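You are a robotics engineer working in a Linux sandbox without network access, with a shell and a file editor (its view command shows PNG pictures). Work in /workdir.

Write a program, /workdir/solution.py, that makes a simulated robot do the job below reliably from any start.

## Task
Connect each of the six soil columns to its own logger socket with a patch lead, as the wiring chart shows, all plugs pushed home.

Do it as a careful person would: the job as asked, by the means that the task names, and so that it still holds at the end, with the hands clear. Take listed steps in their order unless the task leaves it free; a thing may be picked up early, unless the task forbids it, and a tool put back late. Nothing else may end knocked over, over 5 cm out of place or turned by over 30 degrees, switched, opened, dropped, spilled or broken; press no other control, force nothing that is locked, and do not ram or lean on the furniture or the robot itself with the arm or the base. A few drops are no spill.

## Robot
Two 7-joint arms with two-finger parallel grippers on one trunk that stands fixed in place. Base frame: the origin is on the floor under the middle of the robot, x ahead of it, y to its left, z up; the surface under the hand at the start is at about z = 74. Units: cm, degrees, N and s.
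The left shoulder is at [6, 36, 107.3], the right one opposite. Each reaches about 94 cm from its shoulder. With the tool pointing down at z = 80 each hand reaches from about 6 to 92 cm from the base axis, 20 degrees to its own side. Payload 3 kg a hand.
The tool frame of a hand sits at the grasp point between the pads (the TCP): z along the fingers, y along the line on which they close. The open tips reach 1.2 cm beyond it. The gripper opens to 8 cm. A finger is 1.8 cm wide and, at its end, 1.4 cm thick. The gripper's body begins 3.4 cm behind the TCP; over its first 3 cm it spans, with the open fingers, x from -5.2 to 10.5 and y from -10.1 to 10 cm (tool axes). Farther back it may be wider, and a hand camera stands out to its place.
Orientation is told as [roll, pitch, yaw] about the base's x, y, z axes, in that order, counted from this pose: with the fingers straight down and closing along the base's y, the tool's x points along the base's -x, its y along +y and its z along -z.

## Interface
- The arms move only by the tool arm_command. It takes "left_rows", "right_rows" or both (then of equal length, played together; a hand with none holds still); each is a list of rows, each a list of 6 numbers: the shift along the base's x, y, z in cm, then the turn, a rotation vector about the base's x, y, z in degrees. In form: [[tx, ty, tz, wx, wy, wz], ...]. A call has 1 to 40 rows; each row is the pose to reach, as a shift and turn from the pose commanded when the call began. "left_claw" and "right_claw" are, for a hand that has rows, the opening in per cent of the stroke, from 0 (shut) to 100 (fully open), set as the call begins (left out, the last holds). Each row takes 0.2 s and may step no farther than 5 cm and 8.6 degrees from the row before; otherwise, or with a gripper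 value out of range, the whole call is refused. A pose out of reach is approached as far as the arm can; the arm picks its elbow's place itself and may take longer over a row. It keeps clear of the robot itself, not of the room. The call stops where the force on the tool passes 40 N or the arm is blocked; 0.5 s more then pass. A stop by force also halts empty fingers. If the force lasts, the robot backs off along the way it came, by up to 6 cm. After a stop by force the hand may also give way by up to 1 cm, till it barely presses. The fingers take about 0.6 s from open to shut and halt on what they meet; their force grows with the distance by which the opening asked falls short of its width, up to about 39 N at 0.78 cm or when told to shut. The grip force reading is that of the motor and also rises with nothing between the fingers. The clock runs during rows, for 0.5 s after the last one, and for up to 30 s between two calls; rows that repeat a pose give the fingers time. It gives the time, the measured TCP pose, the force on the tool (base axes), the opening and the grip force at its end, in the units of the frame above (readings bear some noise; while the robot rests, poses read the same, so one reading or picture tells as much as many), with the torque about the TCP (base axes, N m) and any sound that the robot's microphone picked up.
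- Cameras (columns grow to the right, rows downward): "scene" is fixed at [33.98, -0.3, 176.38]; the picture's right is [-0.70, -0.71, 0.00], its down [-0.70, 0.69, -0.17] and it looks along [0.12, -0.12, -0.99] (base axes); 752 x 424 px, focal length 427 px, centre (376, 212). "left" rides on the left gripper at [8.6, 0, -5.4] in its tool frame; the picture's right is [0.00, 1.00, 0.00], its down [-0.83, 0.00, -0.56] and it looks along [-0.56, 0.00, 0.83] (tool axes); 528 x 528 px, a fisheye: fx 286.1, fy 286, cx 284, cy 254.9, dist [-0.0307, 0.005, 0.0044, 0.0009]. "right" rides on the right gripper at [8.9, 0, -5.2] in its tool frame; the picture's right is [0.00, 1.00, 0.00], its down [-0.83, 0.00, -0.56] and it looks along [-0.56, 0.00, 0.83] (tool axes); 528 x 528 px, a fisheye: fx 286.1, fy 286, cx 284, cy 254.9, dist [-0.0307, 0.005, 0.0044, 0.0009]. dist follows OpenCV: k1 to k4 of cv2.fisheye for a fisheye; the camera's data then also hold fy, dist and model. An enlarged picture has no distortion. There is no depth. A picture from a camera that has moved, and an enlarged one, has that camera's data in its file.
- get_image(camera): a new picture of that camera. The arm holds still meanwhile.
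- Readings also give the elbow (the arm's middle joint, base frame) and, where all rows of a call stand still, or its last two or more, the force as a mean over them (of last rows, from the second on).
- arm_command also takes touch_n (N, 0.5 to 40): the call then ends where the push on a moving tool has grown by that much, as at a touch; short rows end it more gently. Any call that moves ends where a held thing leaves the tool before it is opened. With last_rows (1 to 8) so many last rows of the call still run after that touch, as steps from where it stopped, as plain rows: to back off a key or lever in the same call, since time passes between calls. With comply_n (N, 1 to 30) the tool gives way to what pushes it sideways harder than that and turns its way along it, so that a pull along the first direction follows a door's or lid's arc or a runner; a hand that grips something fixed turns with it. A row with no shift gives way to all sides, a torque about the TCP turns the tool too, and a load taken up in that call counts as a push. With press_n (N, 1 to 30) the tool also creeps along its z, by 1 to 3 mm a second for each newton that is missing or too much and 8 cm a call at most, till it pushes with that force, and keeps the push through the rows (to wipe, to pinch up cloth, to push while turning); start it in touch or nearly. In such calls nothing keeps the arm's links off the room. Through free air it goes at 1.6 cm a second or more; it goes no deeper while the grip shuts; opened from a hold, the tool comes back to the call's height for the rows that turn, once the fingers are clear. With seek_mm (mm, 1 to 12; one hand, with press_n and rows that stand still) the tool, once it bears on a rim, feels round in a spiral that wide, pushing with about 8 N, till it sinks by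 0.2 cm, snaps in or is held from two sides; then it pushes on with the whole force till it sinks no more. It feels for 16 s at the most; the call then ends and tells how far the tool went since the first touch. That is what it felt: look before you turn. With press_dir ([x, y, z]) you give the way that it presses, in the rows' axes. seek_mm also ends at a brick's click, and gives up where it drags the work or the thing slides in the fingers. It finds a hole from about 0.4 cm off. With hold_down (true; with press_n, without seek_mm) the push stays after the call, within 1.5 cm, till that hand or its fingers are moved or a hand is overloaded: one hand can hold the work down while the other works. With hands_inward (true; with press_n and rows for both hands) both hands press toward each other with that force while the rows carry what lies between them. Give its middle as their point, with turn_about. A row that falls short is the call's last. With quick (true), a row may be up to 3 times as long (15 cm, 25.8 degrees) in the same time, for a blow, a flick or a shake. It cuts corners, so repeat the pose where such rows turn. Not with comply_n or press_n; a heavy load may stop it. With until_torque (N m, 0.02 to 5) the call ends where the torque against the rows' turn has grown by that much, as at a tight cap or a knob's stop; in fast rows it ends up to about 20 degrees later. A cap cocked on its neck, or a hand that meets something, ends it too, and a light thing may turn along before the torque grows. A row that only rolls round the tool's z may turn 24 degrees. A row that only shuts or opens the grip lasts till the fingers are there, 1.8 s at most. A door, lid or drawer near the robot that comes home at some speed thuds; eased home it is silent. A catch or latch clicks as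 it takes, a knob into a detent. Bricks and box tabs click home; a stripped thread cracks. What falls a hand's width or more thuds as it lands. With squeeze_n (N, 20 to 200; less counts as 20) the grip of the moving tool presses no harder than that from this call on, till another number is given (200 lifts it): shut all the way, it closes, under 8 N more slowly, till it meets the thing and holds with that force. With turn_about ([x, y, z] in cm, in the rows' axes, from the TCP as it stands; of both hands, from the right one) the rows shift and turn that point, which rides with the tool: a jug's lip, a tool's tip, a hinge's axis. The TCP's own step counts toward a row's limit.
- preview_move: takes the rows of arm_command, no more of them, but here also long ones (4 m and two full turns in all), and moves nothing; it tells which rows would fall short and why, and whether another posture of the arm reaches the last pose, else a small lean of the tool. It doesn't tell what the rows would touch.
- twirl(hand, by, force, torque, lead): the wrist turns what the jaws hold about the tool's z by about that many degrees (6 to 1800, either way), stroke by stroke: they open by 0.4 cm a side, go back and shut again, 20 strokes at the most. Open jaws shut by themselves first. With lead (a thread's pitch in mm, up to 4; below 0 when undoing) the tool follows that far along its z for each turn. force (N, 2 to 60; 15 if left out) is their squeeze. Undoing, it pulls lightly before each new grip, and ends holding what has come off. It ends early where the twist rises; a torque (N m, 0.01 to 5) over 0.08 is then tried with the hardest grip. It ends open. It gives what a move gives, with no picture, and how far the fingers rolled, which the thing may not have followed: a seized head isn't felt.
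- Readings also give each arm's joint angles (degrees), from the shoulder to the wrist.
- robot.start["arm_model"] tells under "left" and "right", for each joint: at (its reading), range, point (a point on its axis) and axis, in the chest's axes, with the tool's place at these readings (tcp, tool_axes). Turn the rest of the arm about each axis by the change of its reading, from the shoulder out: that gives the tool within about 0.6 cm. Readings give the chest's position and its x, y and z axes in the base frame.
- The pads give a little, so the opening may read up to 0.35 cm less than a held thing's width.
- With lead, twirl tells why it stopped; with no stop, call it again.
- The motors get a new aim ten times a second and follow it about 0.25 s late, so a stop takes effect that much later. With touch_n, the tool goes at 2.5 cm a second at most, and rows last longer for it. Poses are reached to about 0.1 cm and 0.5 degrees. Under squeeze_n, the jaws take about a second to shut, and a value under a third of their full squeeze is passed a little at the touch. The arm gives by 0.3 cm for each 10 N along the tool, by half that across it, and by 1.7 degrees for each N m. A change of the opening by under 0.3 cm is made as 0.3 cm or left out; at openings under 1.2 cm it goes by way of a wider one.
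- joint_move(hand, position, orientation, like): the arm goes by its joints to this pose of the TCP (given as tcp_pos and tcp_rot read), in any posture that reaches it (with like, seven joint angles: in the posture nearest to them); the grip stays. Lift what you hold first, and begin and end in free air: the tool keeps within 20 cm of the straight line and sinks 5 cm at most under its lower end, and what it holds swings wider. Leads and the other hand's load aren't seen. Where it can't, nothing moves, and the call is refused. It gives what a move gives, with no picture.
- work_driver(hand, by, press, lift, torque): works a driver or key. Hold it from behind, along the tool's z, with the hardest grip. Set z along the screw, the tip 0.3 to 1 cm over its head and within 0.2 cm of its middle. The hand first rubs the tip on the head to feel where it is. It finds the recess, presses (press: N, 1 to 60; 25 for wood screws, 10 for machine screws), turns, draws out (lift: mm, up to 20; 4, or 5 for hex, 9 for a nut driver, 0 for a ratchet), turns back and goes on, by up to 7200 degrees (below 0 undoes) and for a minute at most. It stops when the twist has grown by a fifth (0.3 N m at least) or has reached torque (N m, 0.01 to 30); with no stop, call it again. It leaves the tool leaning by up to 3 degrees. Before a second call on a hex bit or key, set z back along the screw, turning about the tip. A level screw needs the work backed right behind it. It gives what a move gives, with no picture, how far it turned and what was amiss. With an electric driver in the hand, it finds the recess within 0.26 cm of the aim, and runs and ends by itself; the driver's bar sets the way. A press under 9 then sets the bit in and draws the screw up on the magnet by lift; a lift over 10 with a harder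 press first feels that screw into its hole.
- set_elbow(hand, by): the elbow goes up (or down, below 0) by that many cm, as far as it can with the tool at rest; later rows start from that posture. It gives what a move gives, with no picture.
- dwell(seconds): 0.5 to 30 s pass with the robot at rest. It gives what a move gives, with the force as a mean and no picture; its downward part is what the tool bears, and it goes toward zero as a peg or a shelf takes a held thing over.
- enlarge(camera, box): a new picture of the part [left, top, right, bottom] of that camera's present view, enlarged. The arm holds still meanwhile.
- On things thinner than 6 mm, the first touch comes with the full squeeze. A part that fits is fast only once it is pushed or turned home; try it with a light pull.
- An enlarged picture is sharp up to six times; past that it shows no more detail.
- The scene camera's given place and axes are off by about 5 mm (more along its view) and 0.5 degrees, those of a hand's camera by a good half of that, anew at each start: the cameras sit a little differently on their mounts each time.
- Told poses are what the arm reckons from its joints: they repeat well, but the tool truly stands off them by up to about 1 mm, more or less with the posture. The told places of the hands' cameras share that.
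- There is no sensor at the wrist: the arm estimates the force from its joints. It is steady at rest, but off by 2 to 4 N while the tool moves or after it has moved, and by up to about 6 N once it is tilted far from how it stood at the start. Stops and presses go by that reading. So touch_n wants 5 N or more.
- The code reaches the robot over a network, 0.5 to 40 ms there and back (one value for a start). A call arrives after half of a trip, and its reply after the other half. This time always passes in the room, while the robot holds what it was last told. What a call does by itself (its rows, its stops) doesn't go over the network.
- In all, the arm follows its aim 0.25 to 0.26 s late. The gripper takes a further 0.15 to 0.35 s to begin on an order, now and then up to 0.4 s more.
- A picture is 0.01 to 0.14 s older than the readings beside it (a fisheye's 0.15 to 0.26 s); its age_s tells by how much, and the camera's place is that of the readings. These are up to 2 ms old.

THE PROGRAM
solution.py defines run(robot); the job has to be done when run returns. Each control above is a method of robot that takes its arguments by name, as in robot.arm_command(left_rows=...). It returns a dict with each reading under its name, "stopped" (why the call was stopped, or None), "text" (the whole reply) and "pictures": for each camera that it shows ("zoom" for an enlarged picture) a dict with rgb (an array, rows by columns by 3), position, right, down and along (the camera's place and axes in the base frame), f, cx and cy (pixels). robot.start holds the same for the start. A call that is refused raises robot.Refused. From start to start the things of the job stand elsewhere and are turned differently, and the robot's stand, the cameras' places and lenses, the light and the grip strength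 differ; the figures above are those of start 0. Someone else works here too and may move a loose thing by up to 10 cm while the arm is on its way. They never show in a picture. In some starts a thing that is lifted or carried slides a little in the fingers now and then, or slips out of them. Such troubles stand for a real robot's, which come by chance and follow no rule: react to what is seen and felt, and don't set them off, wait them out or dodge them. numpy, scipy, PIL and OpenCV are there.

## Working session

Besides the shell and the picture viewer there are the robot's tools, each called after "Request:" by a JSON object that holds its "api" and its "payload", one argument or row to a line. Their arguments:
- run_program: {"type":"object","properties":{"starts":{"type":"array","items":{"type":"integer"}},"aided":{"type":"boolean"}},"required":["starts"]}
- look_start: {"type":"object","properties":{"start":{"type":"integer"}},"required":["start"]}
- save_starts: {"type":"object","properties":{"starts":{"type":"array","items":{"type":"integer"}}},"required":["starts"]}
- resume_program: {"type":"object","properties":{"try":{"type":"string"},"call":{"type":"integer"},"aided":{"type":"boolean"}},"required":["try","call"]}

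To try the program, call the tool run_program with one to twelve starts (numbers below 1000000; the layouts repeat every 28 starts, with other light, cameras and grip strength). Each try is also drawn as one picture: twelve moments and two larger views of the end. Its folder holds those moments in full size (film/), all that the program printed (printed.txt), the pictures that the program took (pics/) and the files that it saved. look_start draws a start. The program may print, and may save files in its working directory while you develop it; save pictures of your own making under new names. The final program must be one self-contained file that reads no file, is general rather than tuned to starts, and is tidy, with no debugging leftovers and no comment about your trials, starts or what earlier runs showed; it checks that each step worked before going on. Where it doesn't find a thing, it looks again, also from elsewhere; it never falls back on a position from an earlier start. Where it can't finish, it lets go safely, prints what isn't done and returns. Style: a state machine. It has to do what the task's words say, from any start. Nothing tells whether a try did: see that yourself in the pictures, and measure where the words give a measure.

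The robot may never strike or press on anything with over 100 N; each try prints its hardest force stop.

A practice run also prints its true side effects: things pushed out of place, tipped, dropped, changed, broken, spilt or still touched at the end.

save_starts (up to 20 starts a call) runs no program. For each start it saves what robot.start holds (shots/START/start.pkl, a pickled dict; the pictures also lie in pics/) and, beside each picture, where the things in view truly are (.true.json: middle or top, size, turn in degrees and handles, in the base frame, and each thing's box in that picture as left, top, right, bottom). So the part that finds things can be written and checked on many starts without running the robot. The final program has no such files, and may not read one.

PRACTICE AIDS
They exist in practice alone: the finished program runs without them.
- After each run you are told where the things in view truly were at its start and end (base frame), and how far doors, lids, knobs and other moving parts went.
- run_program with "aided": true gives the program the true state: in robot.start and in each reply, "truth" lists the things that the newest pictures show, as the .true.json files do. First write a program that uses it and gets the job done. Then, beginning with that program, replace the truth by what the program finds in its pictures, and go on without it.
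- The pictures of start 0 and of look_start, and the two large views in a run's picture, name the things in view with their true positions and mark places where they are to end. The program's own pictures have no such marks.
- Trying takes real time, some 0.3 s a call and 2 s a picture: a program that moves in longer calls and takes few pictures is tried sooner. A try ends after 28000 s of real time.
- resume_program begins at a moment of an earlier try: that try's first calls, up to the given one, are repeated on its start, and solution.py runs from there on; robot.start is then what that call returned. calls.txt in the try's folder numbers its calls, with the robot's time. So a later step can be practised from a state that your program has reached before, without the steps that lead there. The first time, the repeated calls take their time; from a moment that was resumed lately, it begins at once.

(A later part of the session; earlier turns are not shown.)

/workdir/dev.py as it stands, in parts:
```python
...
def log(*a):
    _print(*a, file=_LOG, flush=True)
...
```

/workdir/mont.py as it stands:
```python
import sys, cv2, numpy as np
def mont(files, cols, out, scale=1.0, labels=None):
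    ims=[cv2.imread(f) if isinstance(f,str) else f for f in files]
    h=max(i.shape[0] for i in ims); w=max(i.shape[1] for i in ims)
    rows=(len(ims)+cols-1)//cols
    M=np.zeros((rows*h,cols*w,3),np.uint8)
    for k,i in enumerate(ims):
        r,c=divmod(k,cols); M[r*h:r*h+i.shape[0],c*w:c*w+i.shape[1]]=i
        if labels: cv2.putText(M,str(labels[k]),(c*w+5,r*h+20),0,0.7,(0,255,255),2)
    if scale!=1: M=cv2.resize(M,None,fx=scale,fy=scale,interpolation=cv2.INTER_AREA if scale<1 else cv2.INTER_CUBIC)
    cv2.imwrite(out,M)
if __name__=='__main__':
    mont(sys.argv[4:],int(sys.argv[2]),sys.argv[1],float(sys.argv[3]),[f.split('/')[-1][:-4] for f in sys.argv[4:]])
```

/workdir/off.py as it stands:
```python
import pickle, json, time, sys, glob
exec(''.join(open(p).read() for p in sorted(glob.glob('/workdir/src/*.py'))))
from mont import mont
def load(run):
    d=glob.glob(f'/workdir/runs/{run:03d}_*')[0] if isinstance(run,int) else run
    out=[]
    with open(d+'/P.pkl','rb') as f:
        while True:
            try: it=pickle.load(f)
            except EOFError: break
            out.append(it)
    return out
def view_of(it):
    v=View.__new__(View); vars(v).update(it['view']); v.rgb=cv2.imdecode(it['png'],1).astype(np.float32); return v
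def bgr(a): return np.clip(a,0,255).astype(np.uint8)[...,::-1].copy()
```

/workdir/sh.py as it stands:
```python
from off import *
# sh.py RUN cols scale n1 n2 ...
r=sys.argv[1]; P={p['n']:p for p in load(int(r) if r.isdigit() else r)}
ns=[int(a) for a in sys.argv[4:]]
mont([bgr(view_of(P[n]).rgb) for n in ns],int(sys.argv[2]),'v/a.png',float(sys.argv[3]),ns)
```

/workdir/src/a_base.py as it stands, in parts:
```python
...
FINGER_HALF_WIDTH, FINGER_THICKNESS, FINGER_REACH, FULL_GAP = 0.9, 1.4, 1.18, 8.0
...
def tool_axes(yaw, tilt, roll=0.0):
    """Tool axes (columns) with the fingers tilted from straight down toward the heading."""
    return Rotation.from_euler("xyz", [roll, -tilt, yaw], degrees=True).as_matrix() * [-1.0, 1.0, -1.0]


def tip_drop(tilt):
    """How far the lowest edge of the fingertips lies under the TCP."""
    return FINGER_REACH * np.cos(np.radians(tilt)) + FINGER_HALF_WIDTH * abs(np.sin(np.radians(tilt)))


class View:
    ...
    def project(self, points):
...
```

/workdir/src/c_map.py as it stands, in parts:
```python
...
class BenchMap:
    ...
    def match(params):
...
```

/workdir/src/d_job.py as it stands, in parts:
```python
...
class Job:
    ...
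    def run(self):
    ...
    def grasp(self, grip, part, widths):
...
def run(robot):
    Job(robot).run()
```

View /workdir/v/a.png

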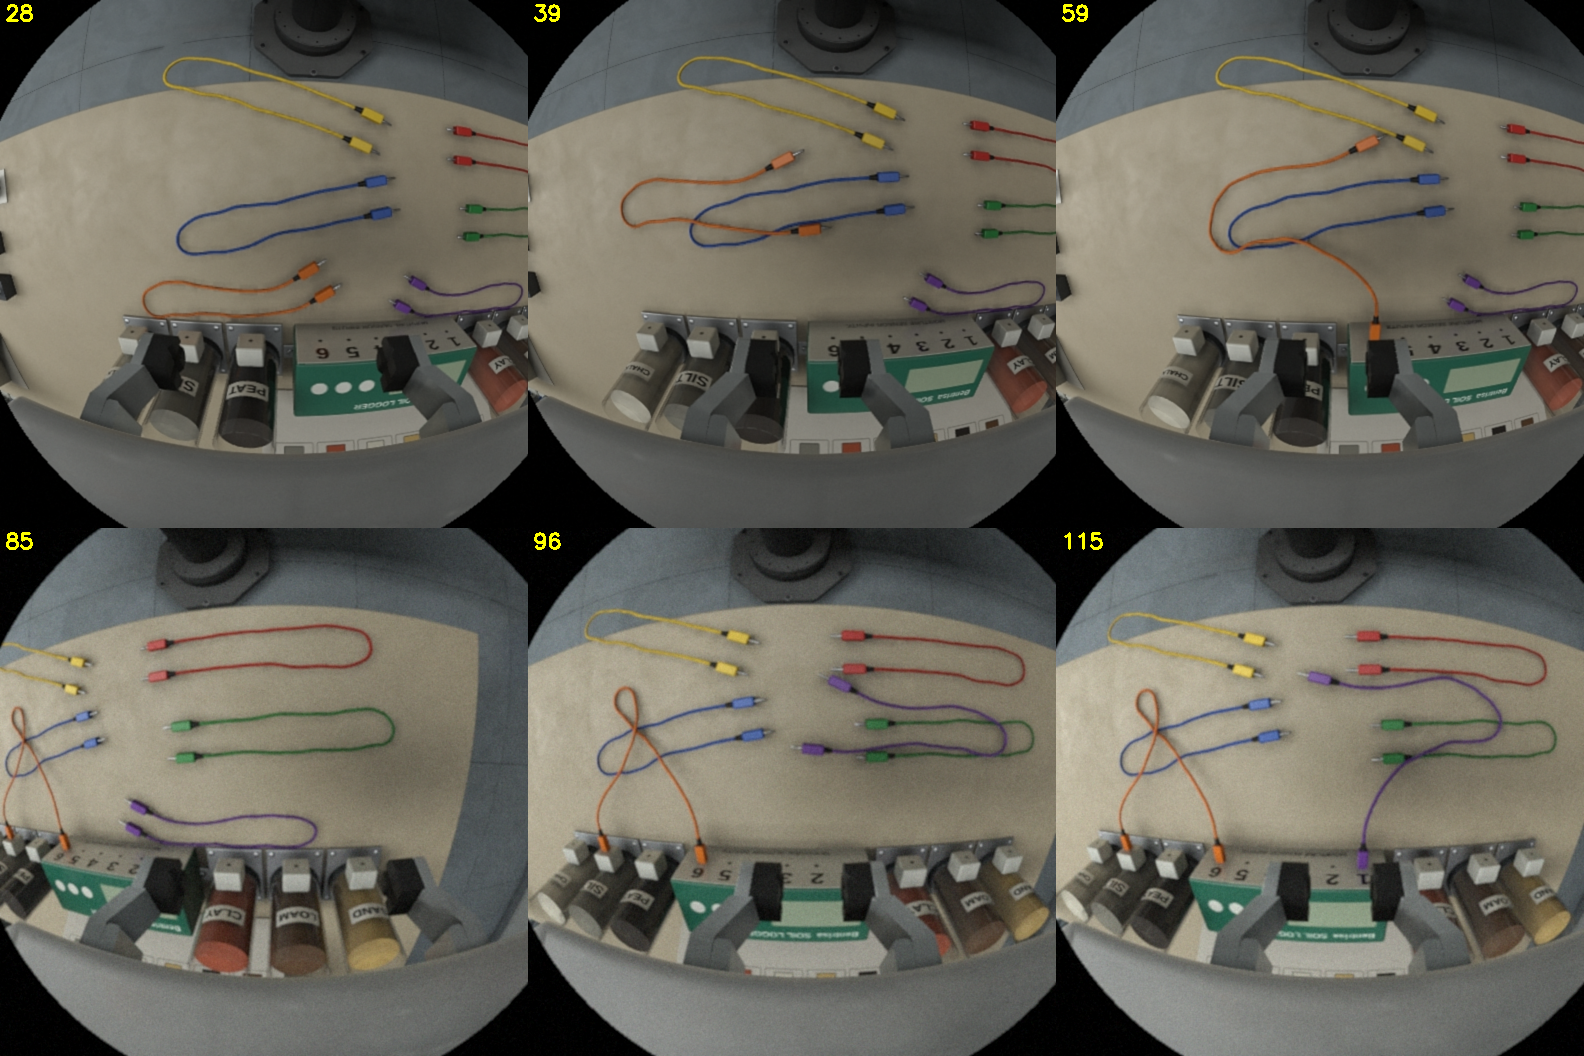

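```bash
cd /workdir && python3 sh.py runs/015_start30 3 1.0 186 209 218 238 262 279 302 324 && cp v/a.png v/b.png && python3 sh.py runs/015_start31 3 1.0 79 93 104 115 127 139 150 161 184
```

```text
(no output)
```

View /workdir/v/b.png

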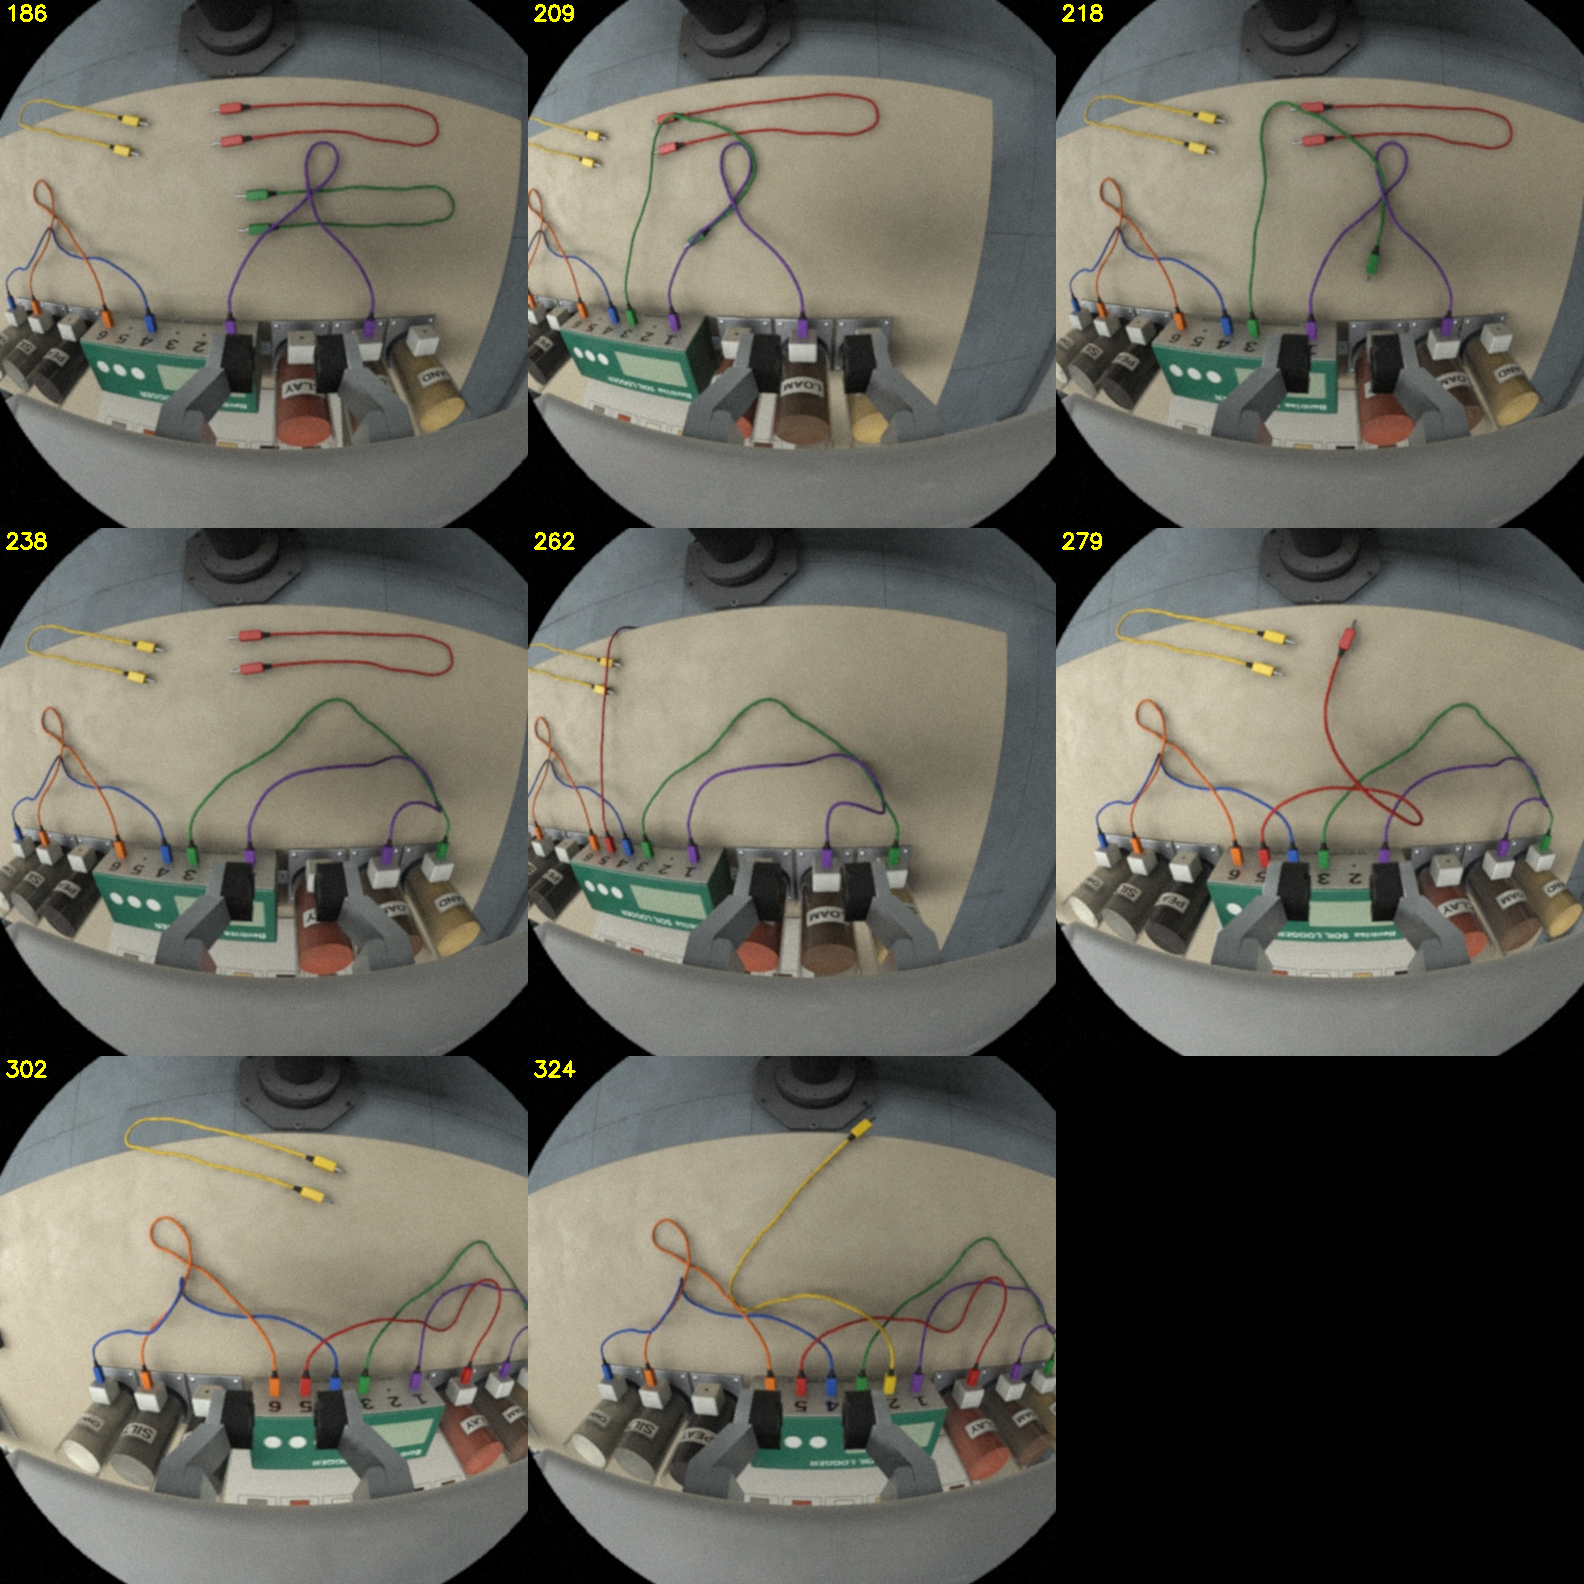

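View /workdir/v/a.png

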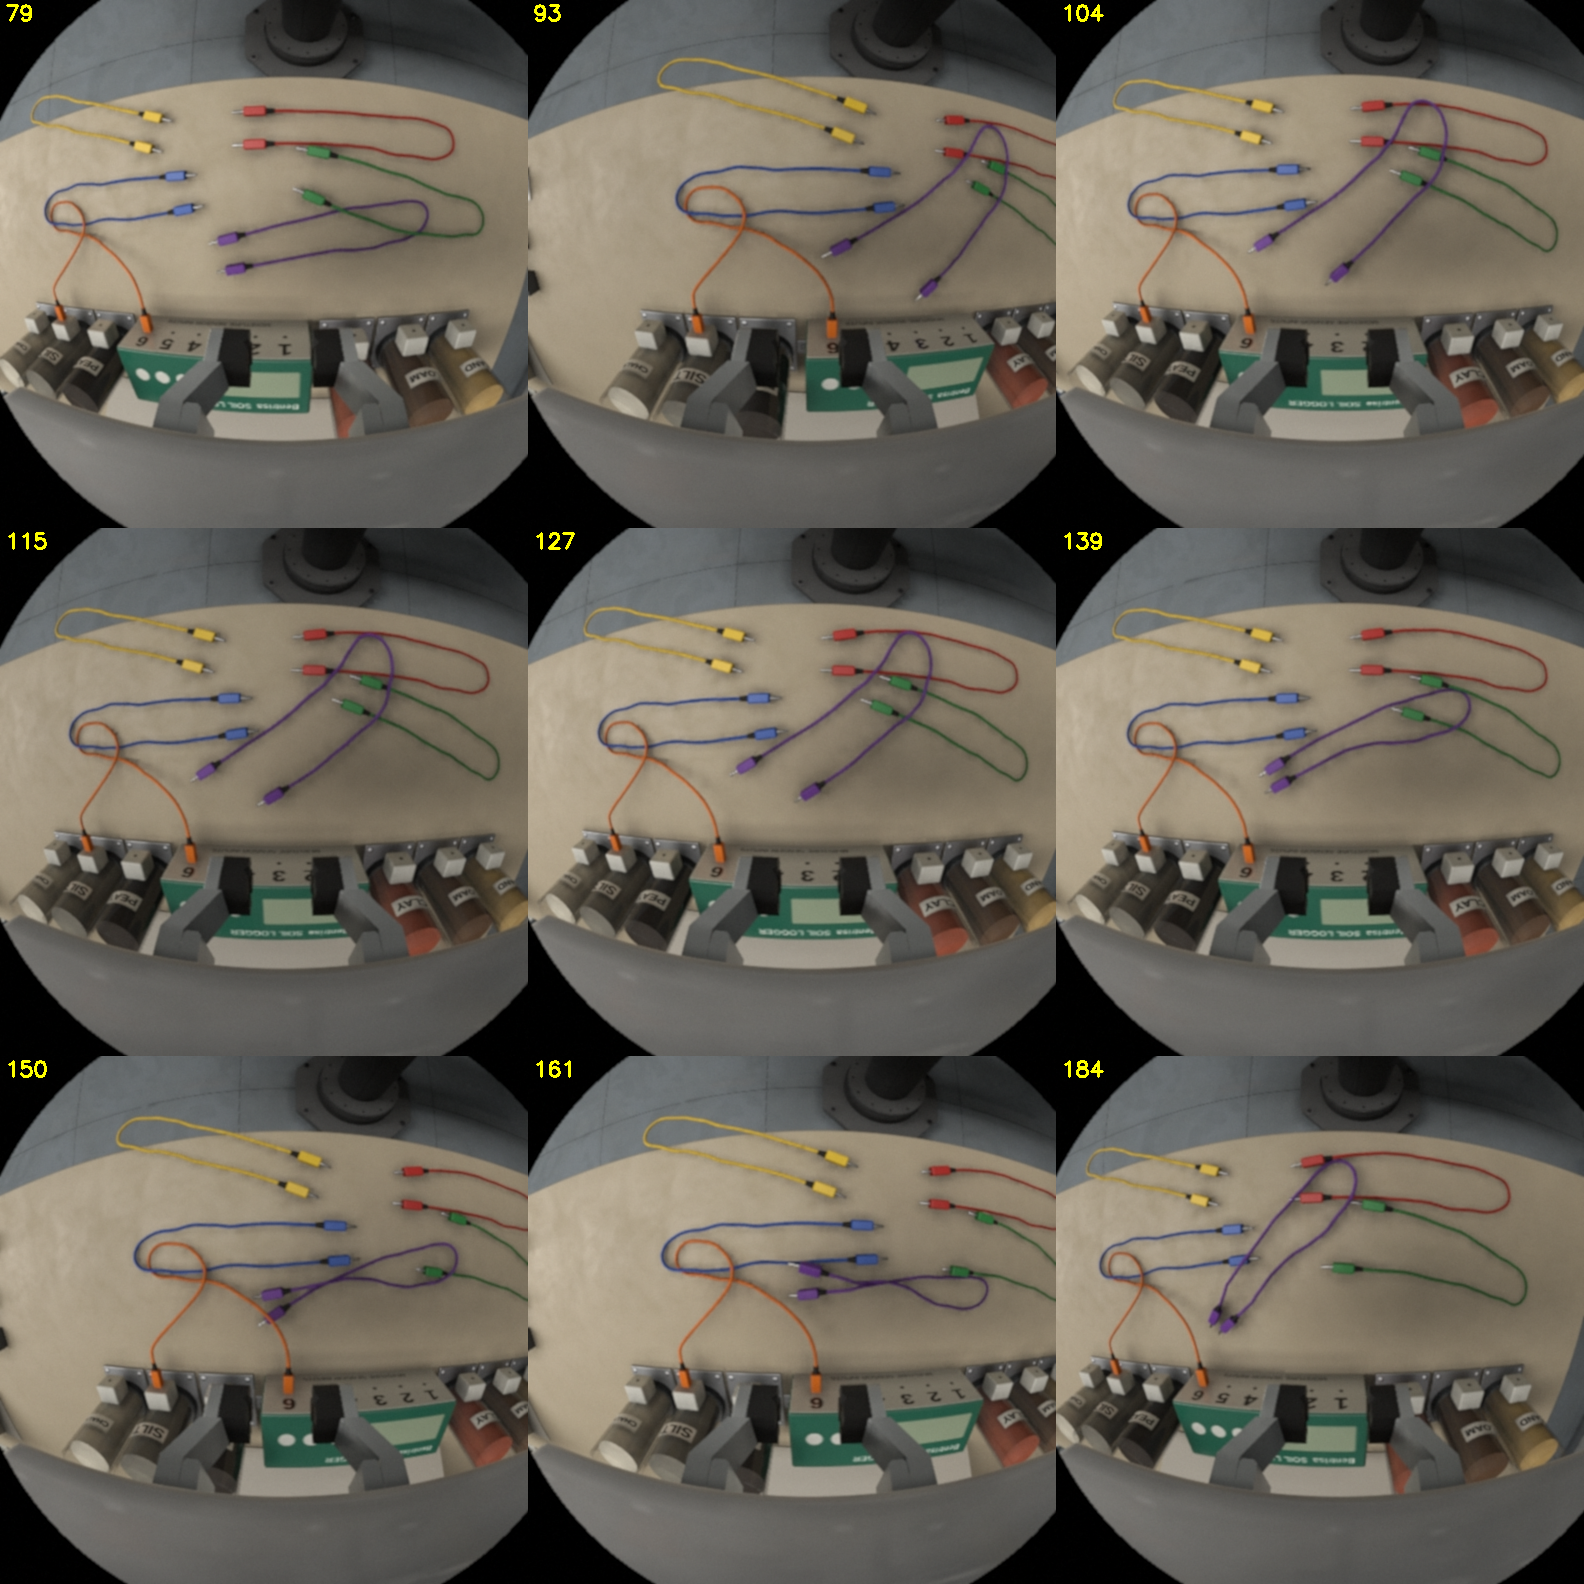

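```bash
cd /workdir && grep -n -B8 "fingers met" runs/015_start38/log.txt | head -24; cat > gf.py <<'E'
from off import *
import re
# gf.py pattern cols run... : close-ups with finger footprints for failed grasps
pat=sys.argv[1]; ims=[];names=[]
for d in sys.argv[3:]:
    P=None; pic=None; last=None; gap=None; state=''
    for l in open(f'runs/{d}/log.txt'):
        m=re.match(r'#(\d+) pic . close_map',l)
        if m: pic=int(m.group(1))
        if l.startswith('== '): state=l.split()[1][0]+l.split()[2][:2]
        m=re.match(r'#(\d+) .* grasp.*-> \[(.*?)\] y(\S+) t(\S+) F.*gap (\S+)',l)
        if m and 'set_gap' not in l: last=m
        if l.startswith('!! SETBACK') and re.search(pat,l) and state[0]!='r':
            if P is None: P={p['n']:p for p in load(f'runs/{d}')}
            v=view_of(P[pic]); im=bgr(v.rgb)
            xyz=np.array(last.group(2).split(),float); A=tool_axes(float(last.group(3)),float(last.group(4))); g=float(last.group(5))
            for s in (-1,1):
                c=np.array([[x,s*(g/2+y),FINGER_REACH] for x,y in ((-.9,0),(.9,0),(.9,1.4),(-.9,1.4))])@A.T+xyz
                cv2.polylines(im,[v.project(c).astype(np.int32)],True,(255,255,255),2)
            h=xyz[2]-tip_drop(float(last.group(4)))-74
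            H,W=im.shape[:2]; im=im[H//6:H-H//6,W//6:W-W//6]
            ims.append(cv2.resize(im,(260,260))); names.append(f'{d[-2:]}:{pic} {state} {h:.1f}')
mont(ims,int(sys.argv[2]),'v/a.png',1.0,names)
E
python3 gf.py "fingers met" 6 015_start3{0,1,2,3,4,5,6,7,8,9} 015_start4{0,1}
```

```text
215-== haul purple socket 7 plug ([-19.8, 3.75, 0.6], -78.00, 0.70)
216-   loose_plugs (([57.03, 1.8, 74.6], -78.00, 0.70))
217-   choose_cable_grip (left, ([56.15, 6.06, 75.21], -74.16, 0.00), 1.40, 4.21)
218-   choose_laying (([64.4, 10.05, 82.21], -71.27, 0.00), ([63.34, 14.12, 76.2], -71.27, 0.00))
219-#137 t390 l haul n17  gap>1.4 -> [56.17  6.1  83.24] y-74.2 t0.3 F [ 0.1  1.6 -1.2] gap 1.4    
220-#138 pic l close_map<haul
221-#139 t392 l grasp<haul n4   -> [55.88  6.2  78.22] y-74.2 t-0.2 F [0.2 1.9 0.6] gap 1.4    
222-#140 t394 l grasp<haul n9 {'touch_n': 7.0}  -> [55.94  6.27 75.6 ] y-74.2 t-0.2 F [0.3 3.  1.6] gap 1.4 stopped in row 8 (left hand): the force on the tool changed by as much   
223:!! SETBACK the fingers met something on the way down
224:PRINT Setback: the fingers met something on the way down
--
232-== haul purple socket 7 plug ([-19.8, 3.85, 0.6], -79.00, 0.85)
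233-   loose_plugs (([57.04, 1.9, 74.6], -79.00, 0.85))
234-   choose_cable_grip (left, ([55.53, 8.09, 75.21], -70.73, 0.00), 1.40, 6.35)
235-   choose_laying (([64.39, 9.75, 84.35], -69.84, 0.00), ([62.79, 15.9, 76.2], -69.84, 0.00))
236-#144 t408 l haul n16  gap>1.4 -> [55.54  8.08 83.17] y-70.7 t-0.1 F [-0.5  2.4 -1.5] gap 1.4    
237-#145 pic l close_map<haul
238-#146 t410 l grasp<haul n4   -> [55.23  8.15 78.26] y-70.8 t0.3 F [ 1.1  0.7 -1.8] gap 1.4    
239-#147 t411 l grasp<haul n9 {'touch_n': 7.0}  -> [55.29  8.2  76.71] y-70.7 t0.4 F [1.  1.2 2.2] gap 1.4 stopped in row 6 (left hand): the force on the tool changed by as much   
240:!! SETBACK the fingers met something on the way down
241:PRINT Setback: the fingers met something on the way down
--
249-== haul purple socket 7 plug ([-19.9, 3.65, 0.6], -79.00, 0.77)
250-   loose_plugs (([56.93, 1.7, 74.6], -79.00, 0.77))
```

View /workdir/v/a.png

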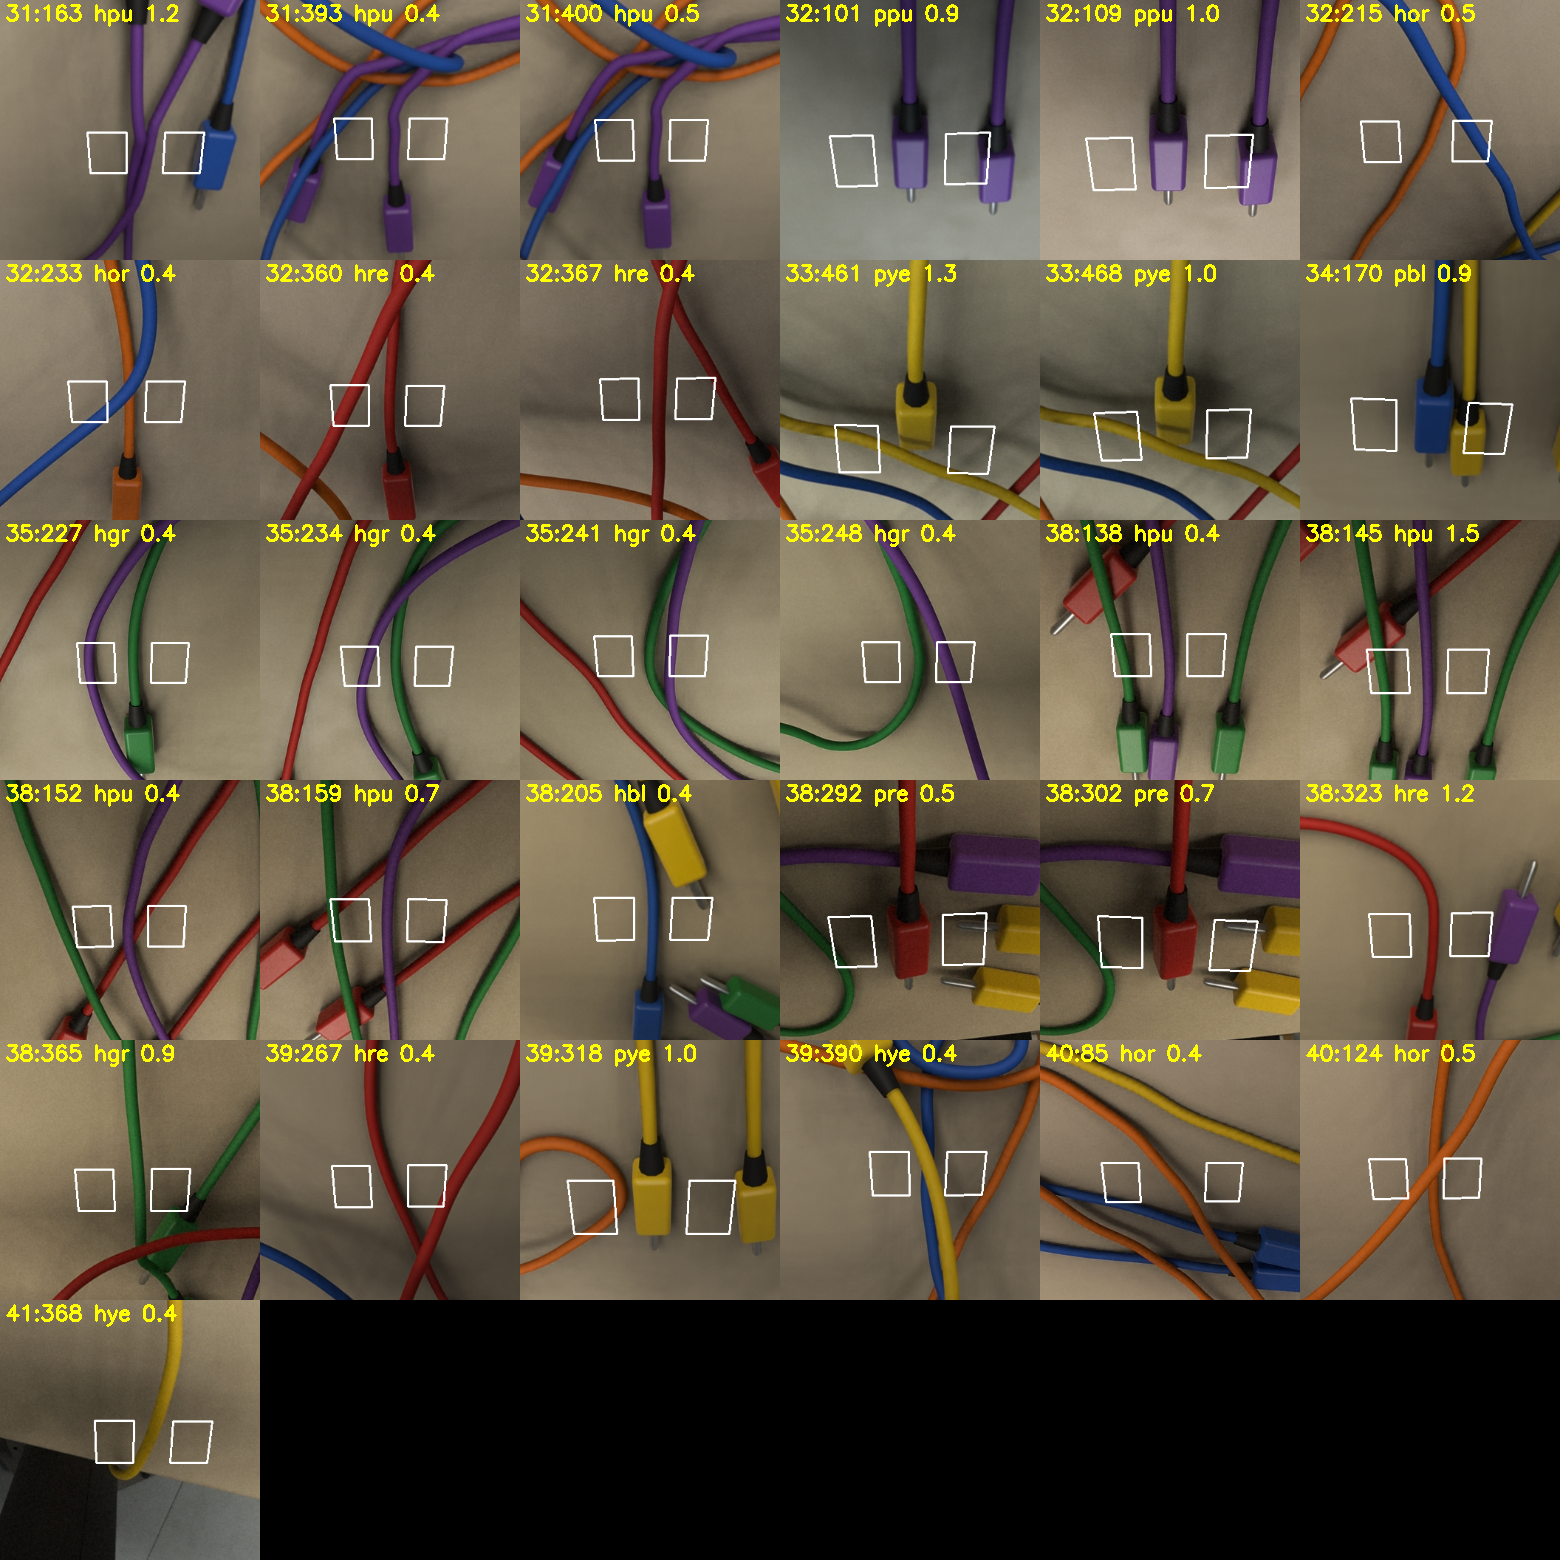

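```bash
cd /workdir && python3 sh.py runs/015_start34 3 0.8 78 93 108 119 120 121 && cp v/a.png v/b.png; awk '/^#108 /,/^#121 /' runs/015_start34/log.txt | cut -c1-200; python3 sh.py runs/015_start33 3 0.8 156 171 184 186 195 209
```

```text
#108 pic l overview<survey
   loose_plugs (([70.02, 2.6, 74.6], -61.00, 0.57), ([69.91, 5.3, 74.6], -70.00, 0.51))
   is_covered True
   is_covered False
== haul purple socket 0 plug ([-7.0, 9.63, 0.6], -61.00, 0.57)
   loose_plugs (([70.02, 2.6, 74.6], -61.00, 0.57), ([69.91, 5.3, 74.6], -70.00, 0.51))
   choose_cable_grip (left, ([65.37, 10.49, 75.21], -59.38, 0.00), 1.40, 9.02)
   choose_laying (([66.01, 8.59, 87.02], -59.76, 0.00), ([61.48, 16.4, 76.2], -59.76, 0.00))
#109 t274 l haul n15  gap>1.4 -> [65.38 10.46 83.24] y-59.1 t-0.1 F [ 1.3  0.6 -0.8] gap 1.4    
#110 pic l close_map<haul
#111 t275 l grasp<haul n4   -> [65.4  10.59 78.14] y-59.6 t-0.0 F [0.5 0.7 1.2] gap 1.4    
#112 t278 l grasp<haul n8 {'touch_n': 7.0}  -> [65.4 10.6 75.3] y-59.6 t-0.0 F [ 1.5 -1.2  0.5] gap 1.4    
#113 t280 l set_gap<grasp<haul n6  gap>0.0 -> [65.4 10.6 75.3] y-59.1 t-0.0 F [ 1.8 -0.5  0.6] gap 0.23    
#114 t285 l haul n6 {'touch_n': 10.0}  -> [65.97  8.59 86.98] y-60.1 t-0.0 F [ 0.3  0.5 -1.3] gap 0.23    
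#115 t292 l haul n6 {'touch_n': 10.0}  -> [61.46 16.36 76.21] y-59.6 t-0.0 F [ 0.5 -0.8  0.6] gap 0.23    
#116 t294 l set_gap<let_go<haul n6  gap>2.3 -> [61.46 16.35 76.21] y-59.6 t-0.0 F [ 0.6 -0.7  0.4] gap 2.34    
#117 t299 l let_go<haul n5 {'touch_n': 10.0}  -> [61.47 16.35 86.  ] y-59.6 t-0.0 F [-1.6  1.1 -1.9] gap 2.34    
== survey purple socket 0 plug ([-7.0, 9.63, 0.6], -61.00, 0.57)
#118 t302 l retire<overview<survey n14   -> [63.09  8.64 99.98] y0.1 t-15.0 F [ 0.9  1.5 -1.2] gap 2.34    
#119 pic l overview<survey
   loose_plugs (([74.78, -25.69, 74.6], 113.00, 0.55), ([73.27, -21.79, 74.6], -63.00, 0.38), ([76.2, 9.52, 74.6], -177.00, 0.35))
#120 t306 l retire<overview<survey n8   -> [ 62.98  -6.44 100.01] y0.2 t-15.0 F [ 0.6 -0.5 -0.5] gap 2.34    
#121 pic l overview<surveyTraceback (most recent call last):
  File "/workdir/sh.py", line 5, in <module>
    mont([bgr(view_of(P[n]).rgb) for n in ns],int(sys.argv[2]),'v/a.png',float(sys.argv[3]),ns)
                      ~^^^
KeyError: 120
```

View /workdir/v/b.png

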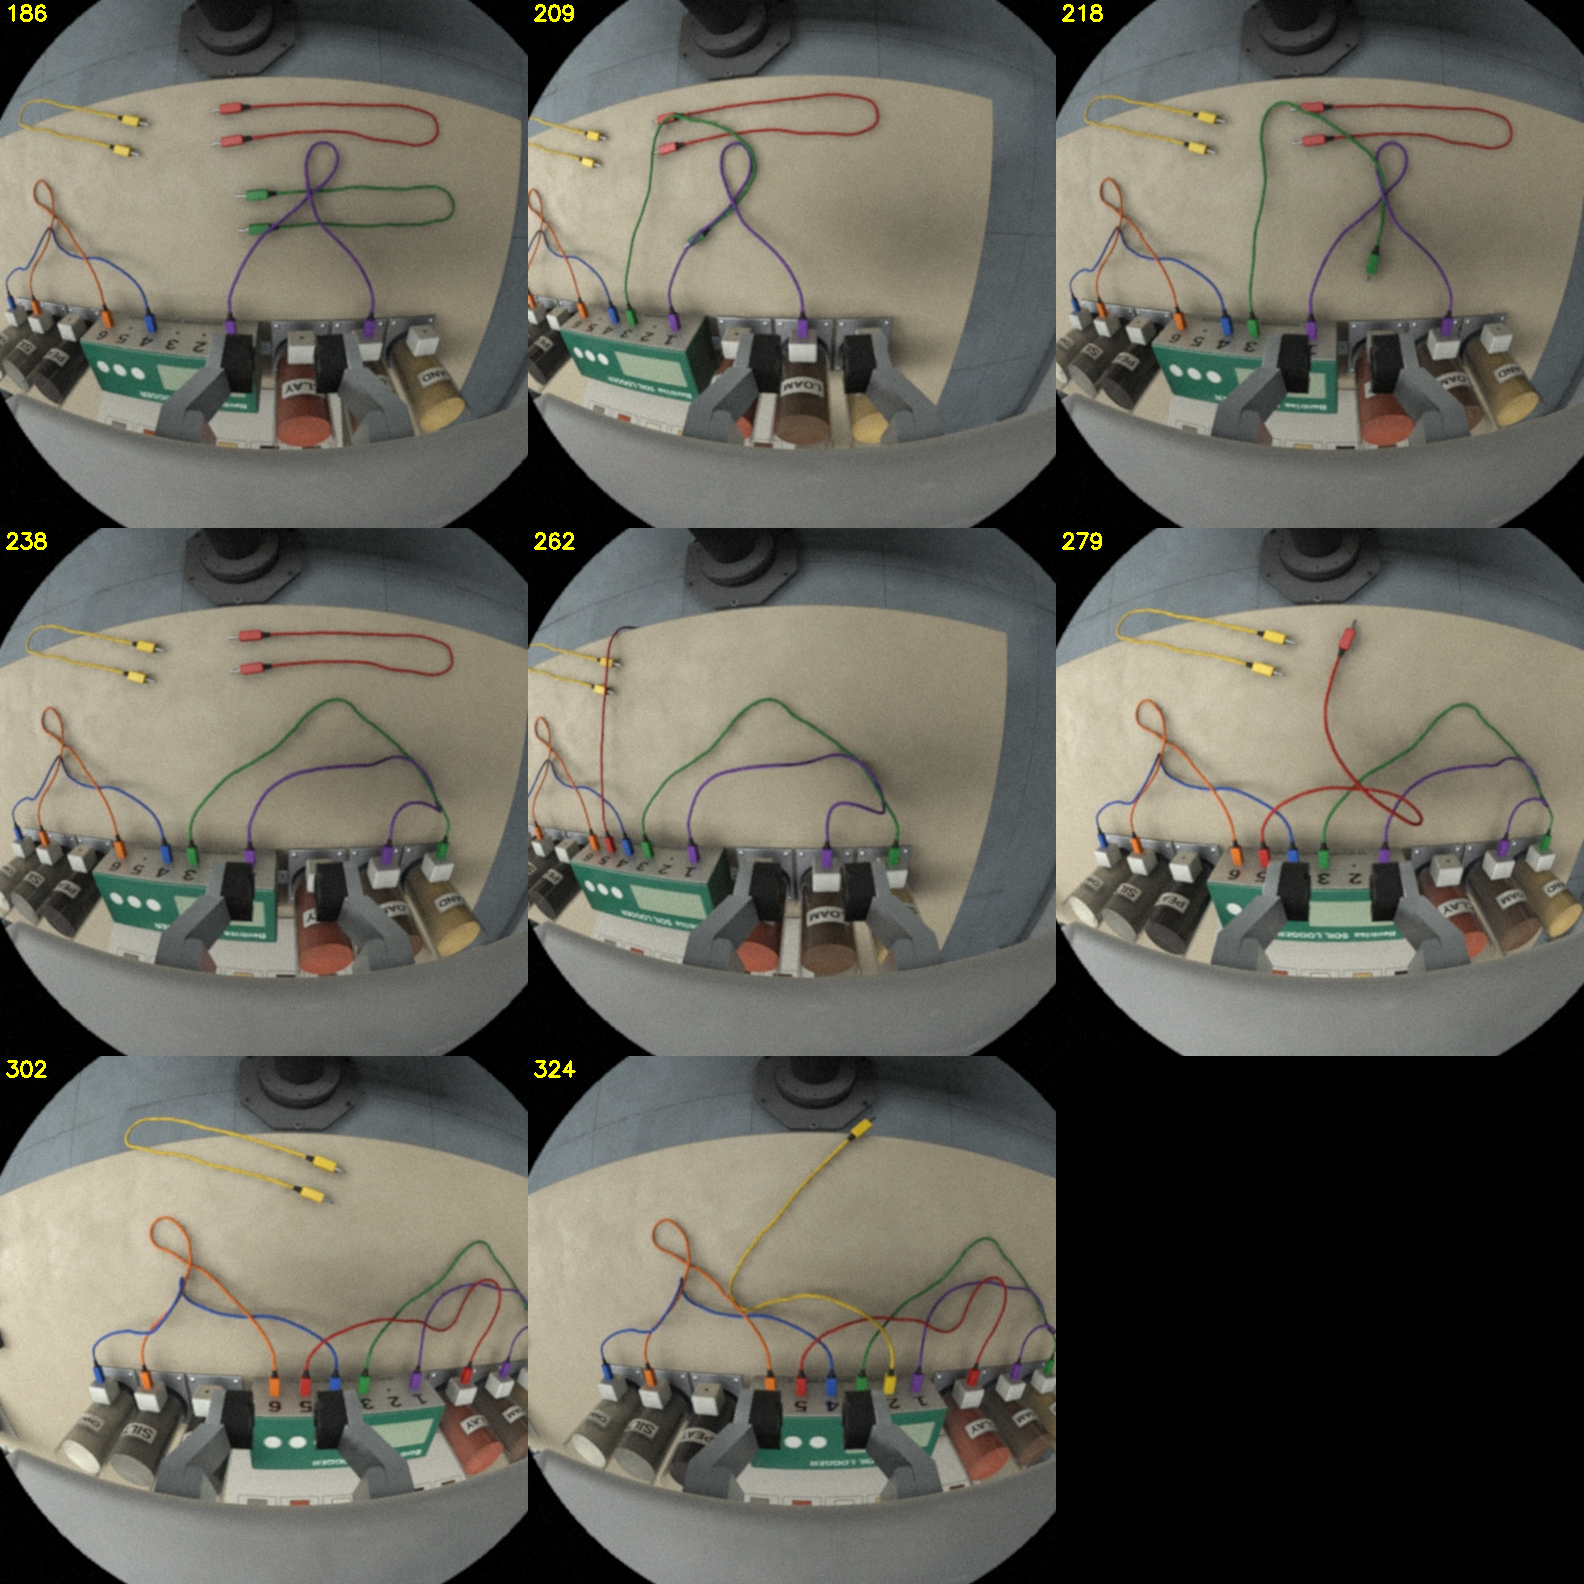

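```bash
cd /workdir && cat > sh2.py <<'E'
from off import *
# sh2.py cols scale RUN:n,n,n RUN:n ... (upper part of the overviews)
ims=[];names=[]
for a in sys.argv[3:]:
    r,ns=a.split(':'); P={p['n']:p for p in load('runs/'+r)}
    for n in map(int,ns.split(',')):
        n=max(k for k in P if k<=n); im=bgr(view_of(P[n]).rgb)
        ims.append(cv2.resize(im[20:440] if im.shape[0]==528 else im,(528,420))); names.append(f'{r[-2:]}:{n}')
mont(ims,int(sys.argv[1]),'v/a.png',float(sys.argv[2]),names)
E
python3 sh2.py 4 0.75 015_start34:93,108,119,121 015_start33:156,171,186,209 015_start38:28,44,61,85
```

```text
(no output)
```

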